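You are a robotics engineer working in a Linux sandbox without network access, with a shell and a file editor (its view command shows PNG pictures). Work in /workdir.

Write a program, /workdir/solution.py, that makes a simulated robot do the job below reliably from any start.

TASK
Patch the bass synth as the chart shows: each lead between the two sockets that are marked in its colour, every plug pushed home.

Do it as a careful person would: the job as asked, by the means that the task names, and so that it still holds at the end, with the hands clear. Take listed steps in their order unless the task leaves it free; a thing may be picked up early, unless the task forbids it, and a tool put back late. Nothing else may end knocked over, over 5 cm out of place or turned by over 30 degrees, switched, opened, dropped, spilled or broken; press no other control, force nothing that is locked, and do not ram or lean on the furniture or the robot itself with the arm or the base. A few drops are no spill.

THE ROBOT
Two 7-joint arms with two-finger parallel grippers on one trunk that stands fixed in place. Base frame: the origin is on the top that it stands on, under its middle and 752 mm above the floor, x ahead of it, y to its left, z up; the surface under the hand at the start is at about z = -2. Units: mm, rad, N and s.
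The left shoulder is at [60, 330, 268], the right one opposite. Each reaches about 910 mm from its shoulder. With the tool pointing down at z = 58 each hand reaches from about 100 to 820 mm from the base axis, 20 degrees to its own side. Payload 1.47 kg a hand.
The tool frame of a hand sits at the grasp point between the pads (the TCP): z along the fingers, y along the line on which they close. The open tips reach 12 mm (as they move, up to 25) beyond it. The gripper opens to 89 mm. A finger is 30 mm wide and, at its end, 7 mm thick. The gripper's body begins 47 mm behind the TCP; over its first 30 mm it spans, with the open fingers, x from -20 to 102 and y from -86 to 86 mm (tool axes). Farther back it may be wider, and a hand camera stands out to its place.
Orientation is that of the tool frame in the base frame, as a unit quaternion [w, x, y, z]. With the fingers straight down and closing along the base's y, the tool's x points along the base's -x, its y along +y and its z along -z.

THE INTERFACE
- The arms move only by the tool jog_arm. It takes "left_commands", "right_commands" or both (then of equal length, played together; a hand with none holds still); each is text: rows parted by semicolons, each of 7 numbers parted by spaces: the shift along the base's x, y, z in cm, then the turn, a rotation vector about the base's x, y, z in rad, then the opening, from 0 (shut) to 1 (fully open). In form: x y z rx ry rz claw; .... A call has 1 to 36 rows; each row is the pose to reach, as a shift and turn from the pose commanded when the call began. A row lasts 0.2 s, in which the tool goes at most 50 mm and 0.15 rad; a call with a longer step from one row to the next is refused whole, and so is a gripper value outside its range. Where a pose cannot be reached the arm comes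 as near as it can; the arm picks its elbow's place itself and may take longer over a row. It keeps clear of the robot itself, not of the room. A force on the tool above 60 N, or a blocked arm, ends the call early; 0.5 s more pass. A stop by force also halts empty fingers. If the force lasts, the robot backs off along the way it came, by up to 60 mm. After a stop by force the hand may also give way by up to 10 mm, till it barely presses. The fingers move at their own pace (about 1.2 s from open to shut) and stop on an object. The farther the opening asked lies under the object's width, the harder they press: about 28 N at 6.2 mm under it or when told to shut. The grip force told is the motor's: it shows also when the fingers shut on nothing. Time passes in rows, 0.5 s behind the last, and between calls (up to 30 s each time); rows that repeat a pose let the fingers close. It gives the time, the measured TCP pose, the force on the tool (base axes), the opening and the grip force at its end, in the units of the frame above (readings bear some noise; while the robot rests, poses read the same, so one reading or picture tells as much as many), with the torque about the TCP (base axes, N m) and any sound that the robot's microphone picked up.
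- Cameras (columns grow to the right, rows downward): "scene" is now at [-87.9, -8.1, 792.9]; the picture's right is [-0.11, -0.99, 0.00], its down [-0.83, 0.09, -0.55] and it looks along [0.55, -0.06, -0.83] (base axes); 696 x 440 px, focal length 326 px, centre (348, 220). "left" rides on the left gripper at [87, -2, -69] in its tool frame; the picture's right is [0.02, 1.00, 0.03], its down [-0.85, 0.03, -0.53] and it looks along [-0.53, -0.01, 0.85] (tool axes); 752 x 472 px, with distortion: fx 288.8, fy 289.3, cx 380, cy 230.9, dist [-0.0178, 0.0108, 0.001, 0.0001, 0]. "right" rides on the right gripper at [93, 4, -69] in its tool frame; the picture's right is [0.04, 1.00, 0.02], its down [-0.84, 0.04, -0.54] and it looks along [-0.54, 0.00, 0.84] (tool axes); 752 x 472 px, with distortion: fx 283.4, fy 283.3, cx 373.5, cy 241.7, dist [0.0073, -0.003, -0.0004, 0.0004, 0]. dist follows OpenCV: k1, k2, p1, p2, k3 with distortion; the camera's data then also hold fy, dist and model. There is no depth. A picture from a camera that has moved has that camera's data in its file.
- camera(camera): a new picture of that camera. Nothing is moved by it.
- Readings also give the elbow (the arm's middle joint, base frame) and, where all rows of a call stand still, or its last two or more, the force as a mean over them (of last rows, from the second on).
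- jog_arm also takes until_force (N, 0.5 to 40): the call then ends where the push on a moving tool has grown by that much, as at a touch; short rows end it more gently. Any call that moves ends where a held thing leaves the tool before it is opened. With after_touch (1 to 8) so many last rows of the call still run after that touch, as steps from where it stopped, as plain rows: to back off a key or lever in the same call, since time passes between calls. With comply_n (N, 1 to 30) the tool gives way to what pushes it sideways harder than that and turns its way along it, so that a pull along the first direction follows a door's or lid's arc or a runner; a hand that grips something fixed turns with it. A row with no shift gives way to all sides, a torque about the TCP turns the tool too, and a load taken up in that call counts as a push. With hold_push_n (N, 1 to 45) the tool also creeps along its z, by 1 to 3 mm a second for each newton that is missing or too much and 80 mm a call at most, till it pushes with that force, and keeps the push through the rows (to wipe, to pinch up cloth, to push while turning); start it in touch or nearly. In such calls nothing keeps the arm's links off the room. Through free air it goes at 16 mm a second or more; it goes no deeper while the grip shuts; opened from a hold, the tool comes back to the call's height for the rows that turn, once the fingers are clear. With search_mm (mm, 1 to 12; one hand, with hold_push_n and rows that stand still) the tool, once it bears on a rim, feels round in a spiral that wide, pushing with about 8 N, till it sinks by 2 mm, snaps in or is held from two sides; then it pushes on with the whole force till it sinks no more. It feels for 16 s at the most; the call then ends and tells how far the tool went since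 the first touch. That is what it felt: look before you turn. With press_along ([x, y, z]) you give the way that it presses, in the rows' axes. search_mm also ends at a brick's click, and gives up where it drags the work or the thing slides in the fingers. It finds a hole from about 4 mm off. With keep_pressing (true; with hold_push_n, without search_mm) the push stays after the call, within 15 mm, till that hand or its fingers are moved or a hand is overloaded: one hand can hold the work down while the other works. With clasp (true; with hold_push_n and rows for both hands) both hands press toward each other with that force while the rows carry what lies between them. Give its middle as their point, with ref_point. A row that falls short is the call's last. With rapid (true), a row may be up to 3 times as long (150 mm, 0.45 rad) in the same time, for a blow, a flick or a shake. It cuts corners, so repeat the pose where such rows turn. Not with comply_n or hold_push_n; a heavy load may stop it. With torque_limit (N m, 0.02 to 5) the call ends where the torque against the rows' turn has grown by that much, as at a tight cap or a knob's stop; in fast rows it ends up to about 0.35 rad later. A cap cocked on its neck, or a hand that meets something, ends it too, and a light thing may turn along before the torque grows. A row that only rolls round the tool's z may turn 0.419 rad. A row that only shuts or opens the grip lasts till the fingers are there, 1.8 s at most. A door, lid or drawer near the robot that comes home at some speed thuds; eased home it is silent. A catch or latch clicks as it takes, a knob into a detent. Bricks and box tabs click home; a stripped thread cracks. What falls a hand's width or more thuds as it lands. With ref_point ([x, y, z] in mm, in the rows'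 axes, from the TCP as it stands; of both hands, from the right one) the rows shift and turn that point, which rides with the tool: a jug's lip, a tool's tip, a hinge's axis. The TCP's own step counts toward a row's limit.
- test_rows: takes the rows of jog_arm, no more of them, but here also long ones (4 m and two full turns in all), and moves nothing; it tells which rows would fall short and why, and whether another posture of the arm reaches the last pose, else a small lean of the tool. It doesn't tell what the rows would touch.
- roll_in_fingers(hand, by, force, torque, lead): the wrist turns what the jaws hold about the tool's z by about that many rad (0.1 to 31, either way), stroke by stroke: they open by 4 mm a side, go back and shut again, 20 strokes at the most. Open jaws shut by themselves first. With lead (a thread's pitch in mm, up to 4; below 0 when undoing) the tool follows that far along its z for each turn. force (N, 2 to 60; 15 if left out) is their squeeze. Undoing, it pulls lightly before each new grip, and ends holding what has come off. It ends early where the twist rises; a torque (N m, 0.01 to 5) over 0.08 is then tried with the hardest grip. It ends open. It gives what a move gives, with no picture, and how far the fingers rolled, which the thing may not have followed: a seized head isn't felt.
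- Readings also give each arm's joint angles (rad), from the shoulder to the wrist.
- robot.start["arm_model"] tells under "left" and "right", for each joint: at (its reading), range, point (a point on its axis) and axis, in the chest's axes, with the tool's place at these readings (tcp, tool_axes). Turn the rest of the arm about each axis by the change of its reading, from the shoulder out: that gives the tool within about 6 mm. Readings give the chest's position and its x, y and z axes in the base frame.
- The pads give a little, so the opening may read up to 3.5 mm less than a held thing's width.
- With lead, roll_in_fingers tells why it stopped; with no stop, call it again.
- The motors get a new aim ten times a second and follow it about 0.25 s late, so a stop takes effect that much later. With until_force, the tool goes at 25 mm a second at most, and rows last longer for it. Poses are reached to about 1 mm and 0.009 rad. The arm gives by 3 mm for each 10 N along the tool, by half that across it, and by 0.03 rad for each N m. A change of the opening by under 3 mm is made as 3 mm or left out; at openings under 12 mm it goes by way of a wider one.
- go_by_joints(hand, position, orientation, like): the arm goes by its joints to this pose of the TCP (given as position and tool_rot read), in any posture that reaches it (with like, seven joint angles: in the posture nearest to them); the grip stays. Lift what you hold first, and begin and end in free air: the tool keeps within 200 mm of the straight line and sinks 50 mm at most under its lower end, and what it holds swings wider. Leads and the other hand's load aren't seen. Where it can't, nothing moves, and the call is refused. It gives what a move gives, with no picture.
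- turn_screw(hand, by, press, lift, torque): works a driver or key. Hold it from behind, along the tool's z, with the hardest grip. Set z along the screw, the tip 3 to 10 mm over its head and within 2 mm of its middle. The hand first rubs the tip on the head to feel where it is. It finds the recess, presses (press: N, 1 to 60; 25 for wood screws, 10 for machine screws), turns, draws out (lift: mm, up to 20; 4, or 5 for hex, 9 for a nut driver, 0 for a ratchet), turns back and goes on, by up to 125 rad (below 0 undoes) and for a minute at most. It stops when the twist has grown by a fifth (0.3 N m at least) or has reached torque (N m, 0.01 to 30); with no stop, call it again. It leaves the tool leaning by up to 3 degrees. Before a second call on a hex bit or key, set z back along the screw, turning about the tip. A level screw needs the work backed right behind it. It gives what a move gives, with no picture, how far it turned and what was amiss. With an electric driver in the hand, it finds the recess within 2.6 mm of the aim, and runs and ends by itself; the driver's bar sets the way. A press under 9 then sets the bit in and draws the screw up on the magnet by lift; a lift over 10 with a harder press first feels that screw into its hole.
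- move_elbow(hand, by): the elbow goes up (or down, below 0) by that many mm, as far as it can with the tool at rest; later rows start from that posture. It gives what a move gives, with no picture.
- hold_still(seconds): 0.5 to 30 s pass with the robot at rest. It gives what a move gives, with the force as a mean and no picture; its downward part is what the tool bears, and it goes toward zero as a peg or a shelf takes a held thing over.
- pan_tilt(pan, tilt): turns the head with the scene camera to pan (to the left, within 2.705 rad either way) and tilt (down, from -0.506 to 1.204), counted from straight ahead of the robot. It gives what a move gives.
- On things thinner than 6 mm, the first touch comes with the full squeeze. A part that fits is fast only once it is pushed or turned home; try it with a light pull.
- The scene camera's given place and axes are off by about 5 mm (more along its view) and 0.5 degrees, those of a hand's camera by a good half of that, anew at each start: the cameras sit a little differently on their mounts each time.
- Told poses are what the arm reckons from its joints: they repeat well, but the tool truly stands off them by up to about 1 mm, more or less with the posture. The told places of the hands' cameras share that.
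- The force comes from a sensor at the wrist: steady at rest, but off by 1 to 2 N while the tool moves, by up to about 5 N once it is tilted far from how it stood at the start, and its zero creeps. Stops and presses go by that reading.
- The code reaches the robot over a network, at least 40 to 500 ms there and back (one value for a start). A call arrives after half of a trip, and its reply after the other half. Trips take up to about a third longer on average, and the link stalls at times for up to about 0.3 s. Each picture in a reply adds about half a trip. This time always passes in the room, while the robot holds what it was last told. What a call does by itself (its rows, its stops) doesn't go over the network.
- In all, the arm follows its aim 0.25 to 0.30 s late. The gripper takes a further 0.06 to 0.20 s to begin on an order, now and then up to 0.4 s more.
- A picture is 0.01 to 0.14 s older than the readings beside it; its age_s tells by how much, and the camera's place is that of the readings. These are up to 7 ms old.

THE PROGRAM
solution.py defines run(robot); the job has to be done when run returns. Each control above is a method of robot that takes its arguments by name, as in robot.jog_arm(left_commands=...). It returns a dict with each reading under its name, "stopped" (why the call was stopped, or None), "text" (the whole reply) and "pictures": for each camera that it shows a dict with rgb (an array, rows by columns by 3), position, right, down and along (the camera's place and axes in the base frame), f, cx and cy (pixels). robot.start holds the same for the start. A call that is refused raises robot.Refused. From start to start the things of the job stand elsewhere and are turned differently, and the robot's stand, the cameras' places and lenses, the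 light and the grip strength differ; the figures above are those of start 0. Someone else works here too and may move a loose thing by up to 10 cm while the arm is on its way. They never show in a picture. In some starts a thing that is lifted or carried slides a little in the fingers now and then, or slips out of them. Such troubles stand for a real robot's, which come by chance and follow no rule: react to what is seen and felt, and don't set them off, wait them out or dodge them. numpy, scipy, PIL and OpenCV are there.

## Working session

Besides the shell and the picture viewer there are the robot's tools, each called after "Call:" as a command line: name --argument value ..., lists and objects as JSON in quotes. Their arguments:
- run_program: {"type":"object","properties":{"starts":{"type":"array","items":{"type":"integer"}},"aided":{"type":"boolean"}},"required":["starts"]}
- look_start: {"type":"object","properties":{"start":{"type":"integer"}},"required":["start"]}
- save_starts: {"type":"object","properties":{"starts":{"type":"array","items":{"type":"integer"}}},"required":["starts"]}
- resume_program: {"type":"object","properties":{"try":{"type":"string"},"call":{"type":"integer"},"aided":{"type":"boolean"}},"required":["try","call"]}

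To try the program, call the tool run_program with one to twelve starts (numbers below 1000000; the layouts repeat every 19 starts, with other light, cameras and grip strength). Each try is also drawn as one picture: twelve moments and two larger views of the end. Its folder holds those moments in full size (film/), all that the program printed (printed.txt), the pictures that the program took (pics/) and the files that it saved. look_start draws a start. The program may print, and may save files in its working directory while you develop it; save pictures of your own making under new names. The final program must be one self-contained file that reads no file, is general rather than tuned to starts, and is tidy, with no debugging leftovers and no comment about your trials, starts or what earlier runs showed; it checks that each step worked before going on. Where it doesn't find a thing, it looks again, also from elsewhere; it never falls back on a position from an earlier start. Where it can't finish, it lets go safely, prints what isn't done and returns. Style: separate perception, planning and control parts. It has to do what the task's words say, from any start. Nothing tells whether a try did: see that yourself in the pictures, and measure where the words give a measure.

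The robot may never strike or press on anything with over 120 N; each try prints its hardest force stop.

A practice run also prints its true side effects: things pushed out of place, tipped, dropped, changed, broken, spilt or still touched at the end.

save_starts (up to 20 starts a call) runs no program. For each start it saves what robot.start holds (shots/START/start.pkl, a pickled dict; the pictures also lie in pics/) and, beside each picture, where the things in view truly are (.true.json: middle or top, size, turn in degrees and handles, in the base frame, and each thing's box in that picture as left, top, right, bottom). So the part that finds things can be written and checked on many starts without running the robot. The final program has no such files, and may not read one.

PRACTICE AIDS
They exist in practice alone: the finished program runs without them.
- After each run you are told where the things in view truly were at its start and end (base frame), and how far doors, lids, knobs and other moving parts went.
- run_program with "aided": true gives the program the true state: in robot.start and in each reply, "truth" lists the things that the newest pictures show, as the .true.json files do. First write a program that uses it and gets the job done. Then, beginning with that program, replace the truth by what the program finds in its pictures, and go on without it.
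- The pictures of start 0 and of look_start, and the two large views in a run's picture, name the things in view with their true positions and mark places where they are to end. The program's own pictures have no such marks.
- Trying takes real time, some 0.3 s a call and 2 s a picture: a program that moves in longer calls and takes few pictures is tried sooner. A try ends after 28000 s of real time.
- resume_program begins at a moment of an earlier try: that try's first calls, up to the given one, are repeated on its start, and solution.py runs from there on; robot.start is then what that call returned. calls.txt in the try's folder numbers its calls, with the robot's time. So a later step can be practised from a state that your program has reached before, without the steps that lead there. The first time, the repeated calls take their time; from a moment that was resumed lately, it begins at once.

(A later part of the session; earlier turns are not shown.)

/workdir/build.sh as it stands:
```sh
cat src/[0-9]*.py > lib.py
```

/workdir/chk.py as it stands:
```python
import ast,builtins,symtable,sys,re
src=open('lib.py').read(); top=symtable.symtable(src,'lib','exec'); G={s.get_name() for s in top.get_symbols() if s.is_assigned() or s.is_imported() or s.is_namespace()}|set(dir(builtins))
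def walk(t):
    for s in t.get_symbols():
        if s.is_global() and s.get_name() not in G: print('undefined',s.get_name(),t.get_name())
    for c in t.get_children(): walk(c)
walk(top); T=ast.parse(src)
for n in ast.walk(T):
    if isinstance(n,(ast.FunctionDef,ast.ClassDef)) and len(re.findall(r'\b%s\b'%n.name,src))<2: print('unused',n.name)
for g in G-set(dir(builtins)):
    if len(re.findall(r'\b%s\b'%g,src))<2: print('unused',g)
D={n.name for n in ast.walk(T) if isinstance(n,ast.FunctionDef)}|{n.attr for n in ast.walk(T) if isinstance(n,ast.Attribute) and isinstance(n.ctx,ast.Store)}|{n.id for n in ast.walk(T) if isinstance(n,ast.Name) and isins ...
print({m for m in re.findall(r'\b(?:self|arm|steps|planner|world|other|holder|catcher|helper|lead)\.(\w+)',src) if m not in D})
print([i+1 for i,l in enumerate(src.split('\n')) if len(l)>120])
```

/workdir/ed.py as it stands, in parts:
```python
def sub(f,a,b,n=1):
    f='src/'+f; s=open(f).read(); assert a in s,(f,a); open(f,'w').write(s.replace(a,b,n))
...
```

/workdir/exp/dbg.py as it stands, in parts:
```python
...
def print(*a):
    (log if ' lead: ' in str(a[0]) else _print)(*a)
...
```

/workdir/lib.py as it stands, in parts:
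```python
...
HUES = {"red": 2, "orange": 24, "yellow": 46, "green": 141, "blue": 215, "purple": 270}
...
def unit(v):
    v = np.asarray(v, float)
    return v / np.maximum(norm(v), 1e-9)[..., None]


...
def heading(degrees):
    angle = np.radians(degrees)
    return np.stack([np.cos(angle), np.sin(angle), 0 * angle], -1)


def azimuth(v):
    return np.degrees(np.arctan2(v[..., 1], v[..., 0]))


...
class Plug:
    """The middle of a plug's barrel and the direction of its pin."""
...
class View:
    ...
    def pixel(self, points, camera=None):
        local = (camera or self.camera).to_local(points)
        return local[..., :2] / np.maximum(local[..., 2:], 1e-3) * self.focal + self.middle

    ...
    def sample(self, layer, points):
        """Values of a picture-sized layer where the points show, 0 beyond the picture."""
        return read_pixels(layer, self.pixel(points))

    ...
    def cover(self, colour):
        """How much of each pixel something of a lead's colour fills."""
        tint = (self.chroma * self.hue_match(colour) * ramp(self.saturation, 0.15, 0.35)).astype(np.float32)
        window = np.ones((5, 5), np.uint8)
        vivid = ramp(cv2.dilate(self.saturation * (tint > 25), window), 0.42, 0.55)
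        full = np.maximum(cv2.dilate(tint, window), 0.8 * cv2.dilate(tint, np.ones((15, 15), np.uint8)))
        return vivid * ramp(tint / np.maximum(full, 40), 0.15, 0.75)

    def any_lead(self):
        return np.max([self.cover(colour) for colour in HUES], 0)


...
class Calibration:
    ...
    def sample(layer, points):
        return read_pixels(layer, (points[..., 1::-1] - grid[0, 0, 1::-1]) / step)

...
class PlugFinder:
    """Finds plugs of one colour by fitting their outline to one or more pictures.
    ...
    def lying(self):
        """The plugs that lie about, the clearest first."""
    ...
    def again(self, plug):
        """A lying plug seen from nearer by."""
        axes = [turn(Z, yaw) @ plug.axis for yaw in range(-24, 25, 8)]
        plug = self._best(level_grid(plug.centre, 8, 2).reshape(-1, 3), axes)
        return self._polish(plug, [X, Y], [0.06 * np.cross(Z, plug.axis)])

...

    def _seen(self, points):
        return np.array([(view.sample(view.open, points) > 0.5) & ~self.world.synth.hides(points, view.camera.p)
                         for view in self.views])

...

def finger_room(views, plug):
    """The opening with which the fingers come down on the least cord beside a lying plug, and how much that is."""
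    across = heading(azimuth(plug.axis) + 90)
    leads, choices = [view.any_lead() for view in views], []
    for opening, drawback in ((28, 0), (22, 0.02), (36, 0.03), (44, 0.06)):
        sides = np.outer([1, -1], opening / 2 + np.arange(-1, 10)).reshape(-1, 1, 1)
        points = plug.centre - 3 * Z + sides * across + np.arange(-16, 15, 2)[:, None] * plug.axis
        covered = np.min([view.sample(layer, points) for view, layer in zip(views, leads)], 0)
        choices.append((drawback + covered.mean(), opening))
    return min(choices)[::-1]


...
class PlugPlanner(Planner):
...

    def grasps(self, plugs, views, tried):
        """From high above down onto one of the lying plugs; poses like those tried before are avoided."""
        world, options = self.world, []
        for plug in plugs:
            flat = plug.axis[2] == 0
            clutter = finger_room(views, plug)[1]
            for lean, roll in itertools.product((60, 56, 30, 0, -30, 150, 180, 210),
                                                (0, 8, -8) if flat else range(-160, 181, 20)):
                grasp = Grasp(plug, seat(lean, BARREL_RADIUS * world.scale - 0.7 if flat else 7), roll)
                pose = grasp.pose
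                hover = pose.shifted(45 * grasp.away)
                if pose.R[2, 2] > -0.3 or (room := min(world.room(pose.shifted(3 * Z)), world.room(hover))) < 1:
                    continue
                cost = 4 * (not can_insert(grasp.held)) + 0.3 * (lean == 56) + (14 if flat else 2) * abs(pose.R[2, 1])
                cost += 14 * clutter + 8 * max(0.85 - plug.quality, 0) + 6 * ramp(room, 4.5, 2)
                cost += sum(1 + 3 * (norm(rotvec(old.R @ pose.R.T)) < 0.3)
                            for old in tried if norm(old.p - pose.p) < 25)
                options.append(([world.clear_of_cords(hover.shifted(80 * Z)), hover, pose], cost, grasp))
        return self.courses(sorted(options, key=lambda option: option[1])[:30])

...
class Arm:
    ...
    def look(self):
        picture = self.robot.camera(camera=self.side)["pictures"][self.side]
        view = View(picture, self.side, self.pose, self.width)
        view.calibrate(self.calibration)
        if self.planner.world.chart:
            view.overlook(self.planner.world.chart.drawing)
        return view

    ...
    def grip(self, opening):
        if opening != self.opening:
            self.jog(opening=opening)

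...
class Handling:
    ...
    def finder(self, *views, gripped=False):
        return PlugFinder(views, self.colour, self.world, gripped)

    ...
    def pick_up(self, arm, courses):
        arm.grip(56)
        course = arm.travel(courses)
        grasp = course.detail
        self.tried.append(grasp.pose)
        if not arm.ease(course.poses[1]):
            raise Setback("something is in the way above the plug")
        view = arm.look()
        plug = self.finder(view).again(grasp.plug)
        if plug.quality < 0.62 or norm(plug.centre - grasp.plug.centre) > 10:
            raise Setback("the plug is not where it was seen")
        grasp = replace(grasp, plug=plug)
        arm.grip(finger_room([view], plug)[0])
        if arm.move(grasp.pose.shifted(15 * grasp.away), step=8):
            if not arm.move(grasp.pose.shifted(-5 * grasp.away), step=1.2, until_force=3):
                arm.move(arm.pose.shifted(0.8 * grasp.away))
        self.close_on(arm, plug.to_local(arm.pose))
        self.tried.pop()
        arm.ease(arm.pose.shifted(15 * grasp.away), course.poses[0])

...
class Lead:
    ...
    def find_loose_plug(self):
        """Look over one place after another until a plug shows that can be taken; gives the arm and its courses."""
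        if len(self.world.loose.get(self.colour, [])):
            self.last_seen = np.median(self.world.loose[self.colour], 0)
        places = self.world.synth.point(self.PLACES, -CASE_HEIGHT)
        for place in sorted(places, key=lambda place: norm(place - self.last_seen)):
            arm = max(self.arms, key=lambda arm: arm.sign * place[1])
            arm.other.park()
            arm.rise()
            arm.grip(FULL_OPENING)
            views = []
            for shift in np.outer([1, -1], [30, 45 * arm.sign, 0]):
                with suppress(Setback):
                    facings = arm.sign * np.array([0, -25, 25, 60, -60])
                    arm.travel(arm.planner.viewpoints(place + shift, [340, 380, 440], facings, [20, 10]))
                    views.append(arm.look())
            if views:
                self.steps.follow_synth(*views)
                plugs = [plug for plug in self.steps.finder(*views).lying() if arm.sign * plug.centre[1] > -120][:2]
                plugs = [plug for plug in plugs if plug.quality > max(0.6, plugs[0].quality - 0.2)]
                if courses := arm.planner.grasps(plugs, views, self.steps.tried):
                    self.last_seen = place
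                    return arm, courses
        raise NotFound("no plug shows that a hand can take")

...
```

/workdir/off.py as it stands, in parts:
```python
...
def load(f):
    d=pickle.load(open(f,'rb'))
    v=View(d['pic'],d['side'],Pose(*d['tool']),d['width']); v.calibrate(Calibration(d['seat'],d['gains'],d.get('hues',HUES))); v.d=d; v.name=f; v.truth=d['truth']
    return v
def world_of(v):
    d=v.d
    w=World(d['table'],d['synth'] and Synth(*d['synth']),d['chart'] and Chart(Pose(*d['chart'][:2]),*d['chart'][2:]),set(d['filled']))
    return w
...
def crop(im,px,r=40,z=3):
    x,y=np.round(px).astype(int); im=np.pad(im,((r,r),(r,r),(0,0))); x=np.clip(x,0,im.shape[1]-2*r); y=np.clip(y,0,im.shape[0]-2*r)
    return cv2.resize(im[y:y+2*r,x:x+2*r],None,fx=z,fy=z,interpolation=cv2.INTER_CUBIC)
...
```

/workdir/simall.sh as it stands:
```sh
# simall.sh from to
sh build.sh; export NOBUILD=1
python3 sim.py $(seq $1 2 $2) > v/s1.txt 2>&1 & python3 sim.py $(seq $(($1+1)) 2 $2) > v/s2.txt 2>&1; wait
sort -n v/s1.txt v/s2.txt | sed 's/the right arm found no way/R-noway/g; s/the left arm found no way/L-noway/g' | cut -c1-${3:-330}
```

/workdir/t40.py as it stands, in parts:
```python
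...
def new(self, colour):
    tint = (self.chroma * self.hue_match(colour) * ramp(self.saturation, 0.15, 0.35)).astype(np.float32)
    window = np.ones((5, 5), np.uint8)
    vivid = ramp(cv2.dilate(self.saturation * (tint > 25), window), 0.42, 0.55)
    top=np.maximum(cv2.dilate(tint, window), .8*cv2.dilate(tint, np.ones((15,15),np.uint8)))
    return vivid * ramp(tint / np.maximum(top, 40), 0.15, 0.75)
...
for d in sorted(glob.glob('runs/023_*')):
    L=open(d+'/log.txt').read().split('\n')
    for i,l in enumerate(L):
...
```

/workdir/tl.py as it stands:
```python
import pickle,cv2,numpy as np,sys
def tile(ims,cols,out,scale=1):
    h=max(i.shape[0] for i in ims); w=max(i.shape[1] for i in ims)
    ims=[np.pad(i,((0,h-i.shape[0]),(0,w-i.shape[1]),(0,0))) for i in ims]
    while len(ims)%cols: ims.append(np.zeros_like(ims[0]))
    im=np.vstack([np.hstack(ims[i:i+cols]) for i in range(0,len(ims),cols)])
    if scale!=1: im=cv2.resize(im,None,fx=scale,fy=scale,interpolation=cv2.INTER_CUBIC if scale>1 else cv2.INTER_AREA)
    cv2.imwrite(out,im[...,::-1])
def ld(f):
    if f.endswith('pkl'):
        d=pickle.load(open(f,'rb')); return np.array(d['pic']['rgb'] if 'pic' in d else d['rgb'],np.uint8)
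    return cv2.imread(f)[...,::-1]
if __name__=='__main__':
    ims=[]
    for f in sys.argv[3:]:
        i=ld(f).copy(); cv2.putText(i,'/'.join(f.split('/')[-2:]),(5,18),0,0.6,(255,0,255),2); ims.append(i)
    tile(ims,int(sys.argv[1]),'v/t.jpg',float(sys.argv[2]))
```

```bash
cd /workdir && cat sim.py; cat t42.py; cat t43.py
```

```text
"""Kinematic dry run of the whole job with true positions in place of perception."""
import os; os.environ['OMP_NUM_THREADS']=os.environ['OPENBLAS_NUM_THREADS']='1'
from off import *
import lib, traceback, resource
D=pickle.load(open('v/worlds.pkl','rb')); W=worlds()
VERB=os.environ.get('V')
def jac(K,q):
    p,R,pts,ax=K.forward(q[None]); return p[0],R[0],np.concatenate([np.cross(ax[0],p[0]-pts[0])/300,ax[0]],1).T
class Sim:
    class Refused(Exception): pass
    def __init__(s,k,world):
        s.start=start_of(k); s.w=world; s.notes={}; s.calls=0; s.time=0
        chest=Pose(np.array(s.start["chest position"]),np.eye(3))
        s.K={a:Kinematics(s.start['arm_model'][a],chest) for a in SIDES}
        s.q={a:np.array(s.start[a+'_joint angles']) for a in SIDES}; s.aim={a:s.pose(a) for a in SIDES}; s.width={a:89. for a in SIDES}; s.tag=''
    def pose(s,a): p,R,_=jac(s.K[a],s.q[a]); return Pose(p,R)
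    def reply(s,text=''):
        r=dict(text=text,stopped=None); s.calls+=1; s.time+=1
        for a in SIDES:
            P=s.pose(a); x,y,z,w=Rotation.from_matrix(P.R).as_quat()
            r.update({a+'_position':P.p,a+'_tool_rot':[w,x,y,z],a+'_joint angles':s.q[a].copy(),a+'_force':[0,0,0],a+'_moment':[0,0,0],a+'_gripper_width':s.width[a]})
        if VERB: print('  ',s.tag,s.who(4),*[f'{a[0]} {r[a+"_position"].round()} {s.q[a]}' for a in s.moved],text)
        return r
    def who(s,n=1):
        return '<'.join([f.name for f in traceback.extract_stack()[::-1] if f.filename.endswith('lib.py') and f.name not in (('jog','move','ease','_call','<genexpr>')+(('glide','swing','travel') if n==1 else ()))][:n])
    def note(s,key,v,lim):
        if v<lim and v<s.notes.get((s.tag,key),(1e9,))[0]: s.notes[s.tag,key]=(v,s.who())
    def check(s,moved):
        L={a:s.K[a].links(s.q[a][None])[0] for a in SIDES}; P={a:s.pose(a) for a in SIDES}; r=Kinematics.LINK_RADII
        H={a:P[a].to_base(HAND_OUTLINE) for a in SIDES}; R=np.r_[r,np.zeros(len(HAND_OUTLINE[::3]))]
        A,B=(np.r_[L[a],H[a][::3]] for a in SIDES)
        s.note('arms',(norm(A[:,None]-B)-R[:,None]-R).min(),10)
        for a in moved:
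            d=s.w.chart.distance(L[a])-12-r; s.note('housing',d[-4:].min(),float(os.environ.get('H',-6)))
            s.note('link',(s.w.distance(L[a])-r)[:-4].min(),0)
            h=P[a].to_base(HAND_SURFACE[::5]); s.note('hand',min(replace(s.w,filled=set()).distance(h).min(),h[:,2].min()-s.w.table+6),0)
            if s.who() in('park','dangle','hand_over','find_loose_plug','watch','catch','inspect'): s.note('cords',replace(s.w,table=-99).headroom(h).min(),-15)
            arm=s.arms[a]
            if arm.held and not arm.other.held and len(s.lead.empty_sockets())==2:
                pl=arm.held.to_base(P[a]); A=pl.centre-75*pl.axis*[1,1,0]*ramp(pl.centre[2]-s.w.table,0,150); LL=400.; h=A[2]-s.w.table
                if getattr(s,'free',None) is None: s.free=pl.centre.copy()
                rr=np.sqrt(max(LL*LL-h*h,0)); d=(s.free-A)*[1,1,0]
                if norm(d)>rr: s.free=A+unit(d)*rr
                if h>LL or not hasattr(s,'ext'): s.ext=np.array([-999.,0])
                loc=s.w.synth.frame.to_local(s.free); s.ext=np.maximum(s.ext,[loc[0],abs(loc[1])])
            elif not arm.held and not arm.other.held: s.free=None; s.ext=np.array([-999.,0])
            if arm.held:
                if a in s.prev: s.wind[a]+=np.degrees(rotvec(P[a].R@s.prev[a].T))[2]
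                s.prev[a]=P[a].R
                teth=s.w.tether(s.lead.empty_sockets()[0]) if s.lead.empty_sockets() else None; tied=arm.other.held or teth
                if not tied: s.wind[a]=0
                s.note('wind',-abs(s.wind[a]),-130)
                if arm.other.held: s.note('taut',CORD*s.w.scale+60-norm(P['left'].p-P['right'].p),0)
                elif tied: s.note('tether',0.9*CORD*s.w.scale-norm(P[a].p-teth[0]),-10)
            else: s.prev.pop(a,0); s.wind[a]=0
    def jog_arm(s,until_force=None,**k):
        rows={a:np.array([[float(x) for x in r.split()] for r in k[a+'_commands'].split(';')]) for a in SIDES if a+'_commands' in k}
        base=dict(s.aim); text=''; s.moved=list(rows)
        for i in range(len(rows[s.moved[0]])):
            for a in rows:
                r=rows[a][i]; g=Pose(base[a].p+10*r[:3],Rotation.from_rotvec(r[3:6]).as_matrix()@base[a].R); q=s.q[a]; K=s.K[a]
                s.time+=max(.2,norm(g.p-s.aim[a].p)/25*bool(until_force))/len(rows)
                for _ in range(12):
                    p,R,J=jac(K,q); e=np.r_[(g.p-p)/300,rotvec(g.R@R.T)]
                    if norm(e)<3e-4: break
                    st=J.T@np.linalg.solve(J@J.T+1e-3*np.eye(6),e); free=~((q+st>K.high-.03)|(q+st<K.low+.03))
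                    if not free.all(): J=J*free; st=J.T@np.linalg.solve(J@J.T+1e-2*np.eye(6),e)
                    q=np.clip(q+st/max(1,abs(st).max()/.2),K.low+.03,K.high-.03)
                s.q[a]=q; s.aim[a]=g; s.width[a]=max(r[6]*89,14*s.w.scale)
                if norm(e)>.02: text='out of reach'; s.note('reach',-norm(e)*300,0)
            if i%2==0 or i==len(rows[a])-1: s.check(rows)
            if text:
                s.aim={a:s.pose(a) for a in SIDES}; break
        return s.reply(text)
    def go_by_joints(s,hand,position,orientation,like):
        w,x,y,z=orientation; g=Pose(np.array(position),Rotation.from_quat([x,y,z,w]).as_matrix()); q=np.array(like); s.moved=[hand]
        for _ in range(8):
            p,R,J=jac(s.K[hand],q); q=q+J.T@np.linalg.solve(J@J.T+1e-3*np.eye(6),np.r_[(g.p-p)/300,rotvec(g.R@R.T)])
        s.time+=abs(q-s.q[hand]).max()
        for x in np.linspace(s.q[hand],q,2+int(abs(q-s.q[hand]).max()/.15)): s.q[hand]=x; s.check([hand])
        s.aim[hand]=s.pose(hand); return s.reply()
class Finder:
    def __init__(s,*a,**k): pass
    def lying(s): return list(S.plugs[S.lead.colour])
    def again(s,p): return p
    def hanging(s,spot):
        if not hasattr(S,'hang') or norm(S.hang[0]-spot)>0: S.hang=(spot,Plug(spot+rng.normal(0,[9,9,12])+[6,0,3],unit(rng.normal(0,[.05,.05,0])-Z),.9))
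        return S.hang[1]
    def ranged(s,p): return replace(p,quality=.9)
    def shifted(s,p,*a): return replace(p,quality=.9)
class NoView:
    camera=Pose(np.zeros(3),np.eye(3))
lib.PlugFinder=Finder; lib.finger_room=lambda v,p:(28,0.); Arm.look=lambda s:NoView
Handling.follow_synth=lambda s,*v:True; lib.shows_bare=lambda *a:False
def push_home(s,arm,socket,facing):
    arm.move(hand_on(s.world.synth.upright(socket,0),arm.planner.push_seat(arm.q,socket,facing),facing)); s.world.home.add(socket)
Handling.push_home=push_home; Handling.gap_under=lambda s,v,k:0.
def feel(s,arm,t):
    arm.move(t)
    if rng.random()<FAIL: raise Setback('(forced)')
Handling.feel_for_hole=feel
Handling.sink=staticmethod(lambda arm,m,h:arm.move(arm.pose.shifted((h-arm.pose.p[2])*Z)))
_watch=Handling.watch
def watch(s,*a):
    s.n=getattr(s,'n',0)+1
    if rng.random()<FAIL or s.n<=int(os.environ.get('MISS',0)): raise Setback('(forced)')
    return _watch(s,*a)
Handling.watch=watch
Arm.press=lambda s,h,f,st:s.move(s.pose.shifted((max(h-s.pose.p[2],-10))*Z))
_let=Handling.let_go
def let_go(s,arm):
    if S.who()=='set_down':
        p=arm.held.to_base(arm.pose); S.plugs[s.colour]=[Plug(np.r_[p.centre[:2],s.world.table+7*s.world.scale],heading(azimuth(p.axis)+rng.normal(0,8)),.95)]; S.note('setdown(v%.0f u%.0f end u%.0f)'%(*S.ext,abs(s.world.synth.frame.to_local(S.free)[1])),-1,0)
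    _let(s,arm)
Handling.let_go=let_go
FAIL=float(os.environ.get('F',0))
def trial(n):
    global S,rng
    k=n%19; rng=np.random.default_rng(n); w=replace(W[k],filled=set(),home=set(),loose={}); P=dict(D[k]['plugs'])
    P['purple']=[(o+np.mean([x[0] for x in P['orange']],0)-np.mean([x[0] for x in P['blue']],0),a) for o,a in P['orange']]
    T=turn(Z,rng.normal(0,4)*(n>18)); sh=rng.normal(0,[12,20,0])*(n>18); o=w.synth.origin
    w.synth=Synth(o+sh,azimuth(T@heading(w.synth.yaw)),w.scale)
    S=Sim(k,w); S.prev={}; S.wind={a:0 for a in SIDES}
    S.plugs={c:[Plug(np.r_[(o+sh+T@(p-o))[:2],w.table+7*w.scale],heading(azimuth(T@a)+rng.normal(0,8)*(n>18)),rng.uniform(.85,.97)) for p,a in v] for c,v in P.items()}
    w.loose={c:np.array([p.centre-t*p.axis for p in v for t in range(-30,190,10)]) for c,v in S.plugs.items()}
    arms=both_arms(S,w); S.arms={a.side:a for a in arms}; out=[]
    lib.print=lambda x:out.append(x.replace(' lead: ',':')+'@'+[f.name for f in traceback.extract_tb(sys.exc_info()[2]) if f.name!='travel'][-1]) if 'forced' not in x else None
    leads=[Lead(arms,w,None,c) for c in patching_order(w.chart.patch)]; S.lead=leads[0]
    t=time.time()
    for a in sorted(arms,key=lambda a:-a.sign*a.pose.p[1]): a.park()
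    for S.lead in leads:
        S.tag=S.lead.colour[0]; S.lead.patch()
    S.tag='end'; inspect(arms,w,leads)
    for a in arms: a.park()
    print(n,'OK' if all(l.done for l in leads) else 'FAILED',f'{S.calls}c {S.time:.0f}s cpu{time.time()-t:.0f} {resource.getrusage(0).ru_maxrss//1024}MB',*[f'{t}:{key}={v:.0f}@{who}' for (t,key),(v,who) in S.notes.items()],*[f'[{x}]x{out.count(x)}' for x in dict.fromkeys(out)],flush=True)
if __name__=='__main__':
    for n in map(int,sys.argv[1:]): trial(n)
"""Check of clean runs from their pictures: re-fit the synth, re-read the chart, measure the gaps in the last pictures."""
import os; os.environ['OMP_NUM_THREADS']=os.environ['OPENBLAS_NUM_THREADS']='1'; os.environ['NOBUILD']='1'
from off import *
def pic(f):
    j=json.load(open(f[:-3]+'json')); j['rgb']=cv2.imread(f)[...,::-1]
    return View(j,f.split('_')[-1][:-4])
ims=[]
for d in sys.argv[1:]:
    fs=sorted((f for f in glob.glob(d+'/pics/*.png') if 'scene' not in f and '/000_' not in f),key=lambda f:int(os.path.basename(f).split('_')[0]))
    first=[pic(f) for f in fs[:12]]; vs=[pic(f) for f in fs[-6:]]
    synth,cal=fit_survey(first[2:],next(filter(None,(find_synth(v,62) for v in first[2:]))))
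    for v in vs+first: v.calibrate(cal[v.side])
    chart=read_chart(first[:3]); end,m=PanelPrint(first[2:],synth).locate(vs,synth)
    w=World(synth.origin[2]-62*synth.scale,end,chart); out=[]
    for c in ('purple','yellow'):
        H=Handling(w,None,c)
        for s in chart.patch[c]:
            g=np.array([H.gap_under(v,s,0.75) for v in vs]); out.append(f'{c[0]}{s} {g[np.isfinite(g)].round(1).tolist()} bare{sum(shows_bare(v,end,s) for v in vs)}')
    print(d[-4:],'moved %.1f'%norm(end.origin-synth.origin),*out)
    v=max(vs,key=lambda v:v.camera.p[0]-0.3*v.camera.p[1]); im=crop(v.rgb,v.pixel(end.origin+25*Z),140,1.4)[70:-70].copy()
    ch=crop(first[0].rgb,first[0].pixel(chart.frame.p),196,1)[130:-120]
    cv2.putText(im,d[-4:],(5,20),0,.7,(255,255,0),2); ims.append(np.vstack([ch,im]))
while len(ims)%5: ims.append(0*ims[0])
cv2.imwrite('v/t.jpg',np.vstack([np.hstack(ims[i:i+5]) for i in range(0,len(ims),5)])[...,::-1])
"""Check of clean runs from their pictures: re-fit the synth, re-read the chart, measure the gaps in the last pictures."""
import os; os.environ['OMP_NUM_THREADS']=os.environ['OPENBLAS_NUM_THREADS']='1'; os.environ['NOBUILD']='1'
from off import *
def pic(f):
    j=json.load(open(f[:-3]+'json')); j['rgb']=cv2.imread(f)[...,::-1]
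    return View(j,f.split('_')[-1][:-4])
ims=[]
for d in sys.argv[1:]:
    fs=sorted((f for f in glob.glob(d+'/pics/*.png') if 'scene' not in f and '/000_' not in f),key=lambda f:int(os.path.basename(f).split('_')[0]))
    first=[pic(f) for f in fs[:12]]; vs=[pic(f) for f in fs[-6:]]
    synth,cal=fit_survey(first[2:],next(filter(None,(find_synth(v,62) for v in first[2:]))))
    for v in vs+first: v.calibrate(cal[v.side])
    chart=read_chart(first[:3]); end,m=PanelPrint(first[2:],synth).locate(vs,synth)
    w=World(synth.origin[2]-62*synth.scale,end,chart); out=[]
    for c in ('purple','yellow'):
        H=Handling(w,None,c)
        for s in chart.patch[c]:
            g=np.array([H.gap_under(v,s,0.75) for v in vs]); out.append(f'{c[0]}{s} {g[np.isfinite(g)].round(1).tolist()} bare{sum(shows_bare(v,end,s) for v in vs)}')
    print(d[-4:],'moved %.1f'%norm(end.origin-synth.origin),*out)
    ims.append(np.hstack([crop(v.rgb,v.pixel(end.socket((1,1))+10*Z),35,4) for v in vs]))
cv2.imwrite('v/t.jpg',np.vstack(ims)[...,::-1])
```

```bash
cd /workdir && cp -r src src_old8 && cp lib.py lib_031.py && cat off.py | head -60 && cat > e.py <<'EOF'
from ed import *
sub('10_view.py','''    def any_lead(self):
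        return np.max([self.cover(colour) for colour in HUES], 0)''','''    def any_lead(self, but=None):
        return np.max([self.cover(colour) for colour in HUES if colour != but], 0)''')
s=open('src/13_plugs.py').read()
s=s[:s.index('\n\ndef finger_room')]
open('src/13_plugs.py','w').write(s)
sub('13_plugs.py','''    def _seen(self, points):''','''    def finger_room(self, plug):
        """The opening with which the fingers meet the least cord beside a lying plug, and how much that is.

        Another lead also counts where it would lie between the fingers: it would be lifted along.
        """
        def covered(layers, offsets):
            sides = np.outer([1, -1], offsets).reshape(-1, 1, 1) * heading(azimuth(plug.axis) + 90)
            points = plug.centre - 3 * Z + sides + np.arange(-16, 15, 2)[:, None] * plug.axis
            shares = np.min([view.sample(layer, points) for view, layer in zip(self.views, layers)], 0)
            return shares.mean() * len(offsets) / 11

        leads, others = ([view.any_lead(but) for view in self.views] for but in (None, self.colour))
        choices = [(drawback + covered(leads, opening / 2 + np.arange(-1, 10))
                    + 2 * covered(others, np.arange(self.radius + 2, opening / 2)), opening)
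                   for opening, drawback in ((28, 0), (22, 0.02), (36, 0.03), (44, 0.06))]
        return min(choices)[::-1]

    def _seen(self, points):''')
sub('21_plan.py','''    def grasps(self, plugs, views, tried):
        """From high above down onto one of the lying plugs; poses like those tried before are avoided."""
        world, options = self.world, []
        for plug in plugs:
            flat = plug.axis[2] == 0
            clutter = finger_room(views, plug)[1]
''','''    def grasps(self, plugs, clutters, tried):
        """From high above down onto a lying plug; clutter beside it and poses like those tried before are avoided."""
        world, options = self.world, []
        for plug, clutter in zip(plugs, clutters):
            flat = plug.axis[2] == 0
''')
sub('50_hand.py','''        view = arm.look()
        plug = self.finder(view).again(grasp.plug)
''','''        finder = self.finder(arm.look())
        plug = finder.again(grasp.plug)
''')
sub('50_hand.py','arm.grip(finger_room([view], plug)[0])','arm.grip(finder.finger_room(plug)[0])')
sub('60_job.py','''                plugs = [plug for plug in self.steps.finder(*views).lying() if arm.sign * plug.centre[1] > -120][:2]
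''','''                finder = self.steps.finder(*views)
                plugs = [plug for plug in finder.lying() if arm.sign * plug.centre[1] > -120][:2]
''')
sub('60_job.py','''                if courses := arm.planner.grasps(plugs, views, self.steps.tried):
''','''                clutters = [finder.finger_room(plug)[1] for plug in plugs]
                if courses := arm.planner.grasps(plugs, clutters, self.steps.tried):
''')
EOF
python3 e.py && sh build.sh && python3 chk.py; awk 'length>120' lib.py; tail -c 300 src/13_plugs.py; head -c 200 src/20_kin.py
sed -i 's/; lib.finger_room=lambda v,p:(28,0.)//; s/^    def again(s,p): return p$/    def again(s,p): return p\n    def finger_room(s,p): return 28,0./' sim.py; grep -n "finger_room" sim*.py; ls runs/*/v*pick_up.pkl | cut -d/ -f2 | uniq -c | tr '\n' ' '
```

```text
import pickle,glob,sys,time,subprocess
import os
if not os.environ.get('NOBUILD'): subprocess.run('sh build.sh',shell=True)
from lib import *
from tl import tile
np.set_printoptions(suppress=True, precision=1, linewidth=200)
def load(f):
    d=pickle.load(open(f,'rb'))
    v=View(d['pic'],d['side'],Pose(*d['tool']),d['width']); v.calibrate(Calibration(d['seat'],d['gains'],d.get('hues',HUES))); v.d=d; v.name=f; v.truth=d['truth']
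    return v
def world_of(v):
    d=v.d
    w=World(d['table'],d['synth'] and Synth(*d['synth']),d['chart'] and Chart(Pose(*d['chart'][:2]),*d['chart'][2:]),set(d['filled']))
    return w
def start_of(k): return pickle.load(open(f'shots/{k}/start.pkl','rb'))
class Fake:
    class Refused(Exception): pass
    def __init__(s,k): s.start=start_of(k)
import json
def true_plugs(truth,scale=None):
    out=[]
    for t in truth or []:
        if 'plug' in t['name']:
            s=scale or t['size'][2]/70
            a=heading(t['yaw']-90.) if t.get('tilt',0)>80 else -Z
            out.append((t['name'].split()[0],Plug(np.array(t['centre'])-9*s*a,a),t.get('tilt',0)))
    return out
def start_truth(k): return json.load(open(f'shots/{k}/pics/000_scene.true.json'))['things']
def run_views(d,pat='*'):
    fs=sorted(glob.glob(f'{d}/v*.pkl')); cal={}; w=None
    for f in fs:
        if 'view_' in f: continue
        x=pickle.load(open(f,'rb'))
        cal.setdefault(x['side'],Calibration(x['seat'],x['gains']))
        if w is None: w=world_of(load(f))
        if len(cal)==2: break
    vs=[load(f) for f in sorted(glob.glob(f'{d}/v{pat}.pkl'))]
    vs=[v for v in vs if v.side in cal]
    for v in vs: v.calibrate(cal[v.side])
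    return vs,w
def draw(v,plugs,s=1,col=(255,0,255),im=None):
    im=v.rgb.copy() if im is None else im
    for p in plugs:
        n=unit(np.cross(p.axis,p.centre-v.camera.p))
        P=p.centre+s*np.array([t*p.axis+l*n for t,l in ((14,0),(44,0),(14,0),(14,7),(-14,7),(-26,0),(-14,-7),(14,-7),(14,0))])
        cv2.polylines(im,[(v.pixel(P)*16).round().astype(np.int32)],False,col,1,cv2.LINE_AA,4)
    return im
def crop(im,px,r=40,z=3):
    x,y=np.round(px).astype(int); im=np.pad(im,((r,r),(r,r),(0,0))); x=np.clip(x,0,im.shape[1]-2*r); y=np.clip(y,0,im.shape[0]-2*r)
    return cv2.resize(im[y:y+2*r,x:x+2*r],None,fx=z,fy=z,interpolation=cv2.INTER_CUBIC)
def grey(l): return np.repeat((np.clip(l,0,1)*255).astype(np.uint8)[...,None],3,2)
def worlds():
    import os
    if os.path.exists('v/worlds.pkl'): D=pickle.load(open('v/worlds.pkl','rb'))
    else:
        D={}
        for d in sorted(glob.glob('runs/01[12]_*')):
            f=sorted(glob.glob(d+'/v*_run.pkl'))
            if f:
                x=pickle.load(open(f[0],'rb')); D[int(d.split('start')[1])]={k:x[k] for k in ('table','synth','chart','filled')}
set()
[]
s_bare(view, synth, socket):
    """Whether the socket's mouth shows, which a plug that is home would hide."""
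    points = synth.socket(socket) + 2.5 * heading(np.arange(0, 360, 45)) + 2 * Z
    return view.sample(view.open, points).min() > 0.5 and view.sample(view.any_lead(), points).mean() < 0.3


# ------------------------------------------------------------------ planning

class Kinematics:
    """One arm's joints; all methods take many postures at once."""

    LINK_RADII = np.repeat([65.0sim.py:86:    def finger_room(s,p): return 28,0.
      1 014_start0       1 014_start5       9 015_start0       6 015_start11       5 015_start2       7 015_start5       6 015_start7       6 015_start8       6 016_start0       6 016_start11       7 016_start2       6 016_start4       6 016_start5       6 016_start8       6 017_start191       1 017_start192       5 017_start196      10 017_start198       7 017_start199       6 017_start202       6 017_start203       6 017_start205       6 017_start206       8 017_start207       6 017_start208       6 018_start381       6 018_start386       7 018_start387       6 018_start388       6 018_start389       6 018_start391       6 018_start392       6 018_start393       6 018_start398       6 023_start2014       8 023_start2016       6 023_start2017       7 023_start2018       6 023_start2019       6 023_start2024       6 023_start2028       6 023_start2029       7 023_start2030       7 023_start2031       3 024_start2028       3 024_start2029       3 024_start381       3 024_start388       3 024_start389       3 024_start391       9 025_start0      11 025_start1      11 025_start12      19 025_start4      11 025_start6      14 025_start9      14 030_start3004      13 030_start3006      12 030_start3008      30 030_start3011      13 030_start3012      12 030_start3020      27 031_start3010      20 031_start3011      15 031_start3012      12 031_start3013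      14 031_start3019 
```

```bash
cd /workdir && cat > t46.py <<'EOF'
import os; os.environ['OMP_NUM_THREADS']=os.environ['OPENBLAS_NUM_THREADS']='1'; os.environ['NOBUILD']='1'
from off import *
import re, lib_031
ims=[]; n=0; mx=[]
for d in sorted(glob.glob('runs/02[345]_*')+glob.glob('runs/03[01]_*')):
    L=open(d+'/log.txt').read() if os.path.exists(d+'/log.txt') else ''
    for name,c,a,q in re.findall(r'pic (v\d+_pick_up).*\n\s+> again = Plug\(\[(.*?)\] \[(.*?)\] q(.*?)\)',L):
        if float(q)<.62: continue
        v=load(f'{d}/{name}.pkl'); col=re.findall(r'===== (\w+)',L[:L.index(name)])[-1]
        p=Plug(np.array(c.split(),float),unit(eval(a))); n+=1
        old=lib_031.finger_room([v],p); new=PlugFinder([v],col,world_of(v)).finger_room(p)
        mx.append(new[1]-old[1])
        if old[0]!=new[0] or new[1]-old[1]>.02:
            print(d[5:],name,col,old[0],'%.2f'%old[1],new[0],'%.2f'%new[1])
            im=crop(v.rgb,v.pixel(p.centre),75,2); cv2.putText(im,f'{col} {old[0]}>{new[0]}',(5,20),0,.6,(255,255,255),2); ims.append(im)
print(n,np.percentile(mx,[50,90,95]).round(3).tolist())
while len(ims)%5: ims.append(0*ims[0])
cv2.imwrite('v/t.jpg',np.vstack([np.hstack(ims[i:i+5]) for i in range(0,len(ims),5)])[...,::-1])
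EOF
python3 t46.py
```

```text
023_start2016 v0059_pick_up yellow 28 0.09 22 0.15
025_start4 v0591_pick_up orange 22 0.40 22 0.42
025_start4 v0604_pick_up orange 22 0.30 22 0.33
025_start6 v0883_pick_up red 28 0.15 22 0.23
025_start9 v0352_pick_up green 28 0.00 28 0.25
025_start9 v0665_pick_up blue 22 0.28 22 0.34
025_start9 v0684_pick_up blue 22 0.27 22 0.32
025_start9 v0716_pick_up blue 22 0.22 22 0.28
030_start3004 v0061_pick_up yellow 28 0.09 22 0.16
030_start3006 v0254_pick_up purple 36 0.04 22 0.15
030_start3020 v0243_pick_up purple 28 0.20 22 0.30
031_start3012 v0078_pick_up yellow 44 0.06 22 0.18
031_start3012 v0251_pick_up purple 44 0.06 22 0.52
031_start3012 v0694_pick_up orange 22 0.13 22 0.15
031_start3019 v0265_pick_up purple 44 0.08 22 0.27
031_start3019 v0551_pick_up orange 44 0.22 44 0.37
031_start3019 v0635_pick_up orange 44 0.22 44 0.33
031_start3019 v0760_pick_up orange 44 0.34 44 0.40
336 [0.0, 0.0, 0.022]
```

View /workdir/v/t.jpg

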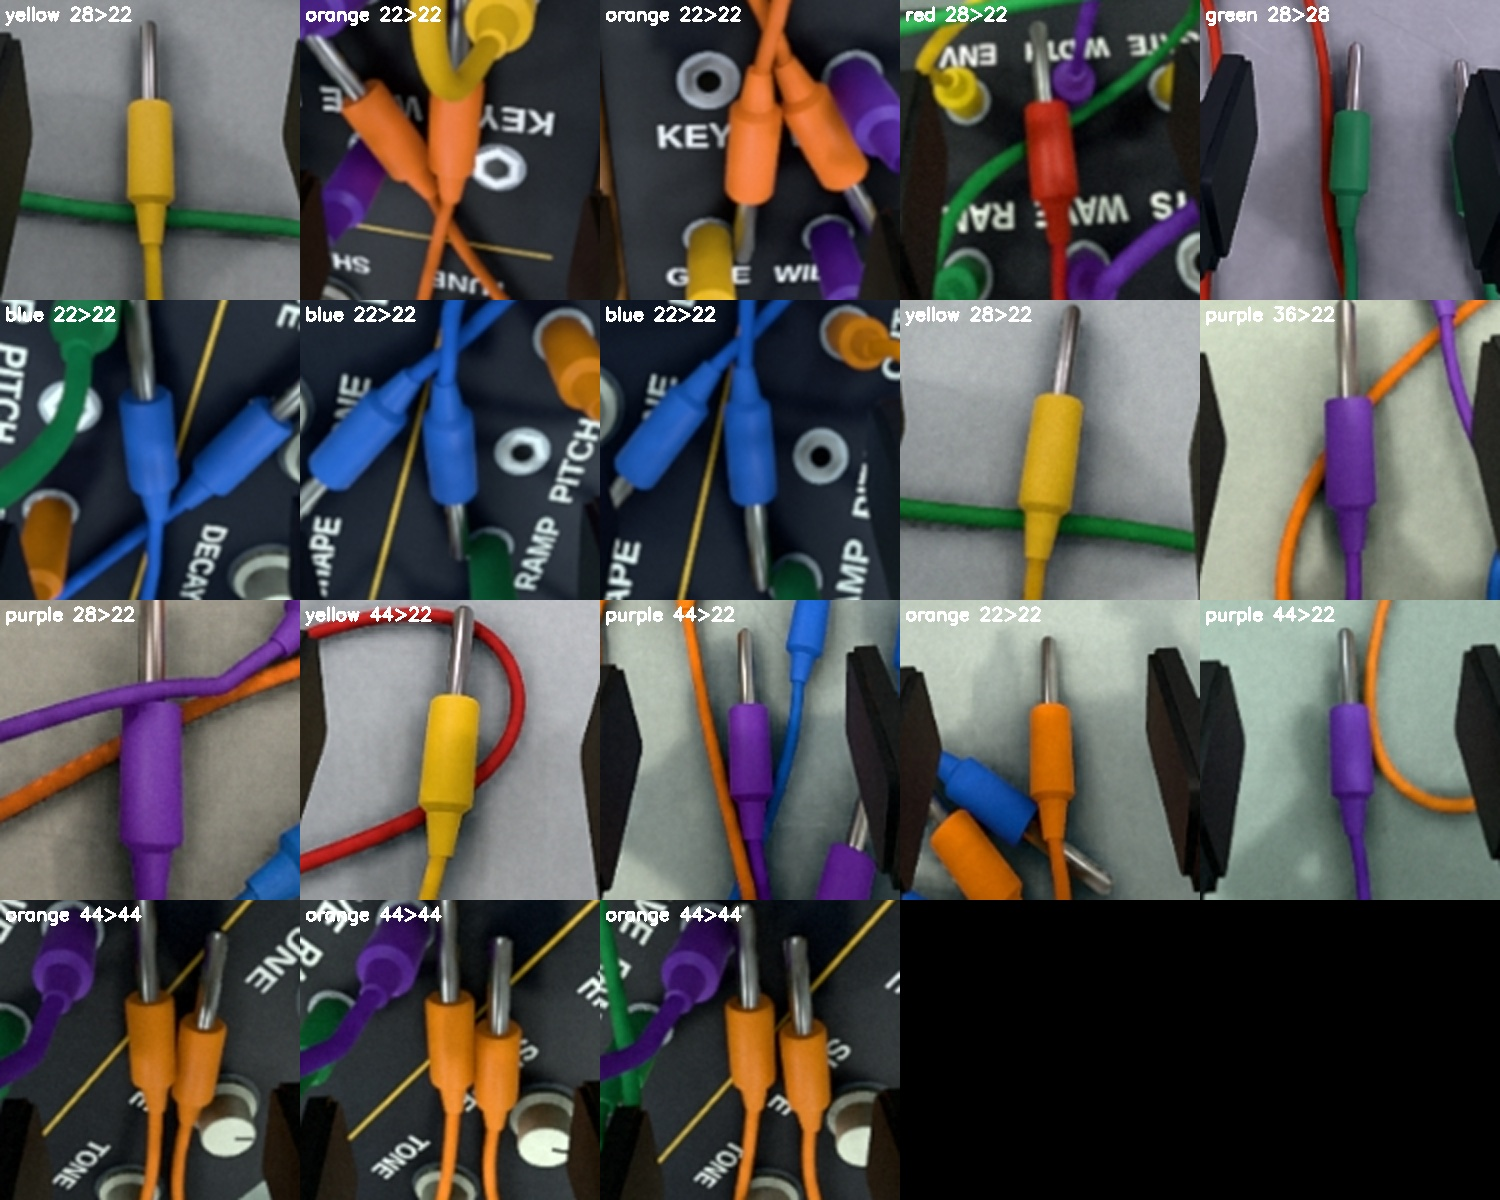

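```bash
cd /workdir && (time sh simall.sh 0 37 200) 2>&1 | tail -45
```

```text
0 OK 325c 1121s cpu12 110MB
1 OK 327c 1121s cpu13 115MB
2 OK 352c 1185s cpu13 111MB y:setdown(v-123 u232 end u232)=-1@set_down r:setdown(v-86 u370 end u370)=-1@set_down
3 OK 331c 1131s cpu15 116MB
4 OK 349c 1205s cpu17 122MB y:hand=-3@pick_up y:setdown(v-64 u237 end u237)=-1@set_down
5 OK 331c 1142s cpu12 116MB
6 OK 333c 1160s cpu14 122MB
7 OK 326c 1150s cpu14 116MB
8 OK 314c 1120s cpu13 128MB p:housing=-6@back_out
9 OK 319c 1112s cpu13 122MB
10 OK 329c 1130s cpu13 128MB
11 OK 315c 1113s cpu17 138MB
12 OK 325c 1144s cpu15 128MB
13 OK 319c 1079s cpu13 138MB
14 OK 319c 1101s cpu13 128MB
15 OK 325c 1096s cpu14 138MB
16 OK 326c 1134s cpu18 134MB [red:L-noway@hand_over]x1
17 OK 341c 1177s cpu13 138MB y:setdown(v-114 u263 end u263)=-1@set_down
18 OK 326c 1132s cpu12 134MB
19 OK 322c 1109s cpu12 138MB
20 OK 326c 1120s cpu13 134MB
21 OK 356c 1187s cpu13 138MB y:setdown(v-123 u232 end u232)=-1@set_down r:setdown(v-86 u370 end u370)=-1@set_down
22 OK 327c 1129s cpu15 134MB
23 OK 360c 1257s cpu17 138MB y:hand=-4@pick_up y:setdown(v-64 u237 end u237)=-1@set_down g:setdown(v-7 u270 end u270)=-1@set_down
24 OK 346c 1201s cpu13 134MB y:setdown(v-122 u248 end u248)=-1@set_down
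25 OK 343c 1200s cpu14 138MB y:setdown(v-156 u239 end u239)=-1@set_down
26 OK 331c 1158s cpu14 134MB
27 OK 316c 1114s cpu14 148MB b:arms=-28@rise
28 OK 319c 1112s cpu13 136MB
29 OK 328c 1130s cpu14 148MB
30 OK 347c 1186s cpu24 153MB r:setdown(v22 u412 end u412)=-1@set_down [purple:L-noway@bring_over]x2
31 OK 339c 1193s cpu17 148MB y:setdown(v-111 u255 end u255)=-1@set_down
32 OK 321c 1083s cpu14 153MB
33 OK 341c 1166s cpu17 148MB g:setdown(v-142 u242 end u242)=-1@set_down
34 OK 328c 1109s cpu15 153MB
35 OK 319c 1114s cpu16 148MB p:housing=-7@rise
36 OK 328c 1132s cpu13 153MB
37 OK 322c 1127s cpu13 148MB

real	4m35.339s
user	8m59.143s
sys	0m0.868s
```

```bash
cd /workdir && (time NOBUILD=1 python3 sim2.py $(seq 0 18)) 2>&1 | cut -c1-200 | tail -25; sh build.sh; cp lib.py solution.py; python3 chk.py; python3 -m py_compile solution.py; cp lib.py lib_032.py
```

```text
0 0 ok 20c {'rc': 2, 'rp': 5, 'lp': 5}
1 1 ok 19c {'lc': 2, 'lp': 5, 'rp': 5}
2 2 ok 21c {'lc': 2, 'lp': 5, 'rp': 5}
3 3 ok 20c {'rc': 2, 'rp': 5, 'lp': 5} s:link=5@view_chart
4 4 ok 21c {'lc': 2, 'lp': 5, 'rp': 5}
5 5 ok 20c {'rc': 2, 'rp': 5, 'lp': 5}
6 6 ok 20c {'lc': 2, 'lp': 5, 'rp': 5}
7 7 ok 20c {'rc': 2, 'rp': 5, 'lp': 5}
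8 8 ok 19c {'lc': 2, 'lp': 5, 'rp': 5}
9 9 ok 19c {'rc': 2, 'rp': 5, 'lp': 5}
10 10 ok 20c {'lc': 2, 'lp': 5, 'rp': 5}
11 11 ok 19c {'rc': 2, 'rp': 5, 'lp': 4}
12 12 ok 19c {'lc': 2, 'lp': 5, 'rp': 5}
13 13 ok 20c {'rc': 2, 'rp': 5, 'lp': 5}
14 14 ok 20c {'lc': 2, 'lp': 5, 'rp': 5}
15 15 ok 20c {'lc': 2, 'lp': 5, 'rp': 5}
16 16 ok 20c {'rc': 2, 'rp': 5, 'lp': 5} s:housing=1@view_chart
17 17 ok 20c {'lc': 2, 'lp': 5, 'rp': 5}
18 18 ok 20c {'lc': 2, 'lp': 5, 'rp': 5}

real	0m24.860s
user	0m24.477s
sys	0m0.433s
set()
[]
```

Call:
run_program --starts '[4009,4010,4011,4012,4013,4014,4015,4019,4025,4026]'

```text
start 4009: the simulator could not run this start; take another

start 4010: the simulator could not run this start; take another

start 4011: the simulator could not run this start; take another

start 4012: the simulator could not run this start; take another

start 4013: the simulator could not run this start; take another

start 4014: the simulator could not run this start; take another

start 4015: the simulator could not run this start; take another

start 4019: the simulator could not run this start; take another

start 4025: the simulator could not run this start; take another

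start 4026: the simulator could not run this start; take another
```

```bash
cd /workdir; df -h /workdir /tmp | cat; free -m; du -sh runs v shots 2>/dev/null; ls -t runs | head -12; ls runs/032* 2>/dev/null | head -30; python3 -c "import solution; print('imports', solution.run)"; ps -u $(id -u) -o pid,etime,rss,cmd --sort=-rss | head
```

```text
Filesystem      Size  Used Avail Use% Mounted on
/dev/vda        252G   19G   63G  23% /
/dev/vda        252G   19G   63G  23% /
               total        used        free      shared  buff/cache   available
Mem:            3984         394        3339          13         525        3590
Swap:              0           0           0
17G	runs
9.3M	v
346M	shots
032_start4010
032_start4014
032_start4026
032_start4011
032_start4013
032_start4019
032_start4015
032_start4009
032_start4012
032_start4025
031_start3011
031_start3010
runs/032_start4009:
pics
printed.txt
solution.py

runs/032_start4010:
pics
printed.txt
solution.py

runs/032_start4011:
pics
printed.txt
solution.py

runs/032_start4012:
pics
printed.txt
solution.py

runs/032_start4013:
pics
printed.txt
solution.py

runs/032_start4014:
pics
printed.txt
solution.py

imports <function run at 0x7f4410742520>
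  PID     ELAPSED   RSS CMD
13313       00:00  3928 ps -u 1000 -o pid,etime,rss,cmd --sort=-rss
  452  1-02:57:11  3700 bash /dev/fd/3
13298       00:00  3472 bash /dev/fd/3
13314       00:00  3232 head
13299       00:00  2984 bash /dev/fd/3
```

```bash
cd /workdir && for d in runs/032_*; do echo $d $(ls $d/pics | wc -l) $(wc -c < $d/printed.txt) $(ls $d/pics | tail -1); done; ls -l --time-style=full-iso runs/032_start4009 runs/032_start4009/pics | head -20;  ls -lt --time-style=full-iso runs/032_start4009/pics | head -4; cat runs/032_*/printed.txt | head
```

```text
runs/032_start4009 48 0 080_right.png
runs/032_start4010 36 0 053_right.png
runs/032_start4011 42 0 076_right.png
runs/032_start4012 48 0 085_right.png
runs/032_start4013 42 0 076_right.png
runs/032_start4014 36 0 051_right.png
runs/032_start4015 50 0 080_right.png
runs/032_start4019 36 0 049_right.png
runs/032_start4025 42 0 080_left.png
runs/032_start4026 44 0 075_right.png
runs/032_start4009:
total 108
drwxr-xr-x 2 agent agent   4096 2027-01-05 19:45:15.794967544 +0000 pics
-rw-r--r-- 1 agent agent      0 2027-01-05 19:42:44.948490680 +0000 printed.txt
-rw-r--r-- 1 agent agent 104061 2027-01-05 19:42:44.688114564 +0000 solution.py

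runs/032_start4009/pics:
total 11980
-rw-r--r-- 1 agent agent    271 1970-01-01 00:00:00.000000000 +0000 000_left.json
-rw-r--r-- 1 agent agent 472532 1970-01-01 00:00:00.000000000 +0000 000_left.png
-rw-r--r-- 1 agent agent    275 1970-01-01 00:00:00.000000000 +0000 000_right.json
-rw-r--r-- 1 agent agent 517284 1970-01-01 00:00:00.000000000 +0000 000_right.png
-rw-r--r-- 1 agent agent    195 1970-01-01 00:00:00.000000000 +0000 000_scene.json
-rw-r--r-- 1 agent agent 463648 1970-01-01 00:00:00.000000000 +0000 000_scene.png
-rw-r--r-- 1 agent agent    276 1970-01-01 00:00:00.000000000 +0000 005_right.json
-rw-r--r-- 1 agent agent 527677 1970-01-01 00:00:00.000000000 +0000 005_right.png
-rw-r--r-- 1 agent agent    275 1970-01-01 00:00:00.000000000 +0000 007_right.json
-rw-r--r-- 1 agent agent 539573 1970-01-01 00:00:00.000000000 +0000 007_right.png
-rw-r--r-- 1 agent agent    277 1970-01-01 00:00:00.000000000 +0000 011_right.json
-rw-r--r-- 1 agent agent 535364 1970-01-01 00:00:00.000000000 +0000 011_right.png
total 11980
-rw-r--r-- 1 agent agent    271 1970-01-01 00:00:00.000000000 +0000 000_left.json
-rw-r--r-- 1 agent agent 472532 1970-01-01 00:00:00.000000000 +0000 000_left.png
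-rw-r--r-- 1 agent agent    275 1970-01-01 00:00:00.000000000 +0000 000_right.json
```

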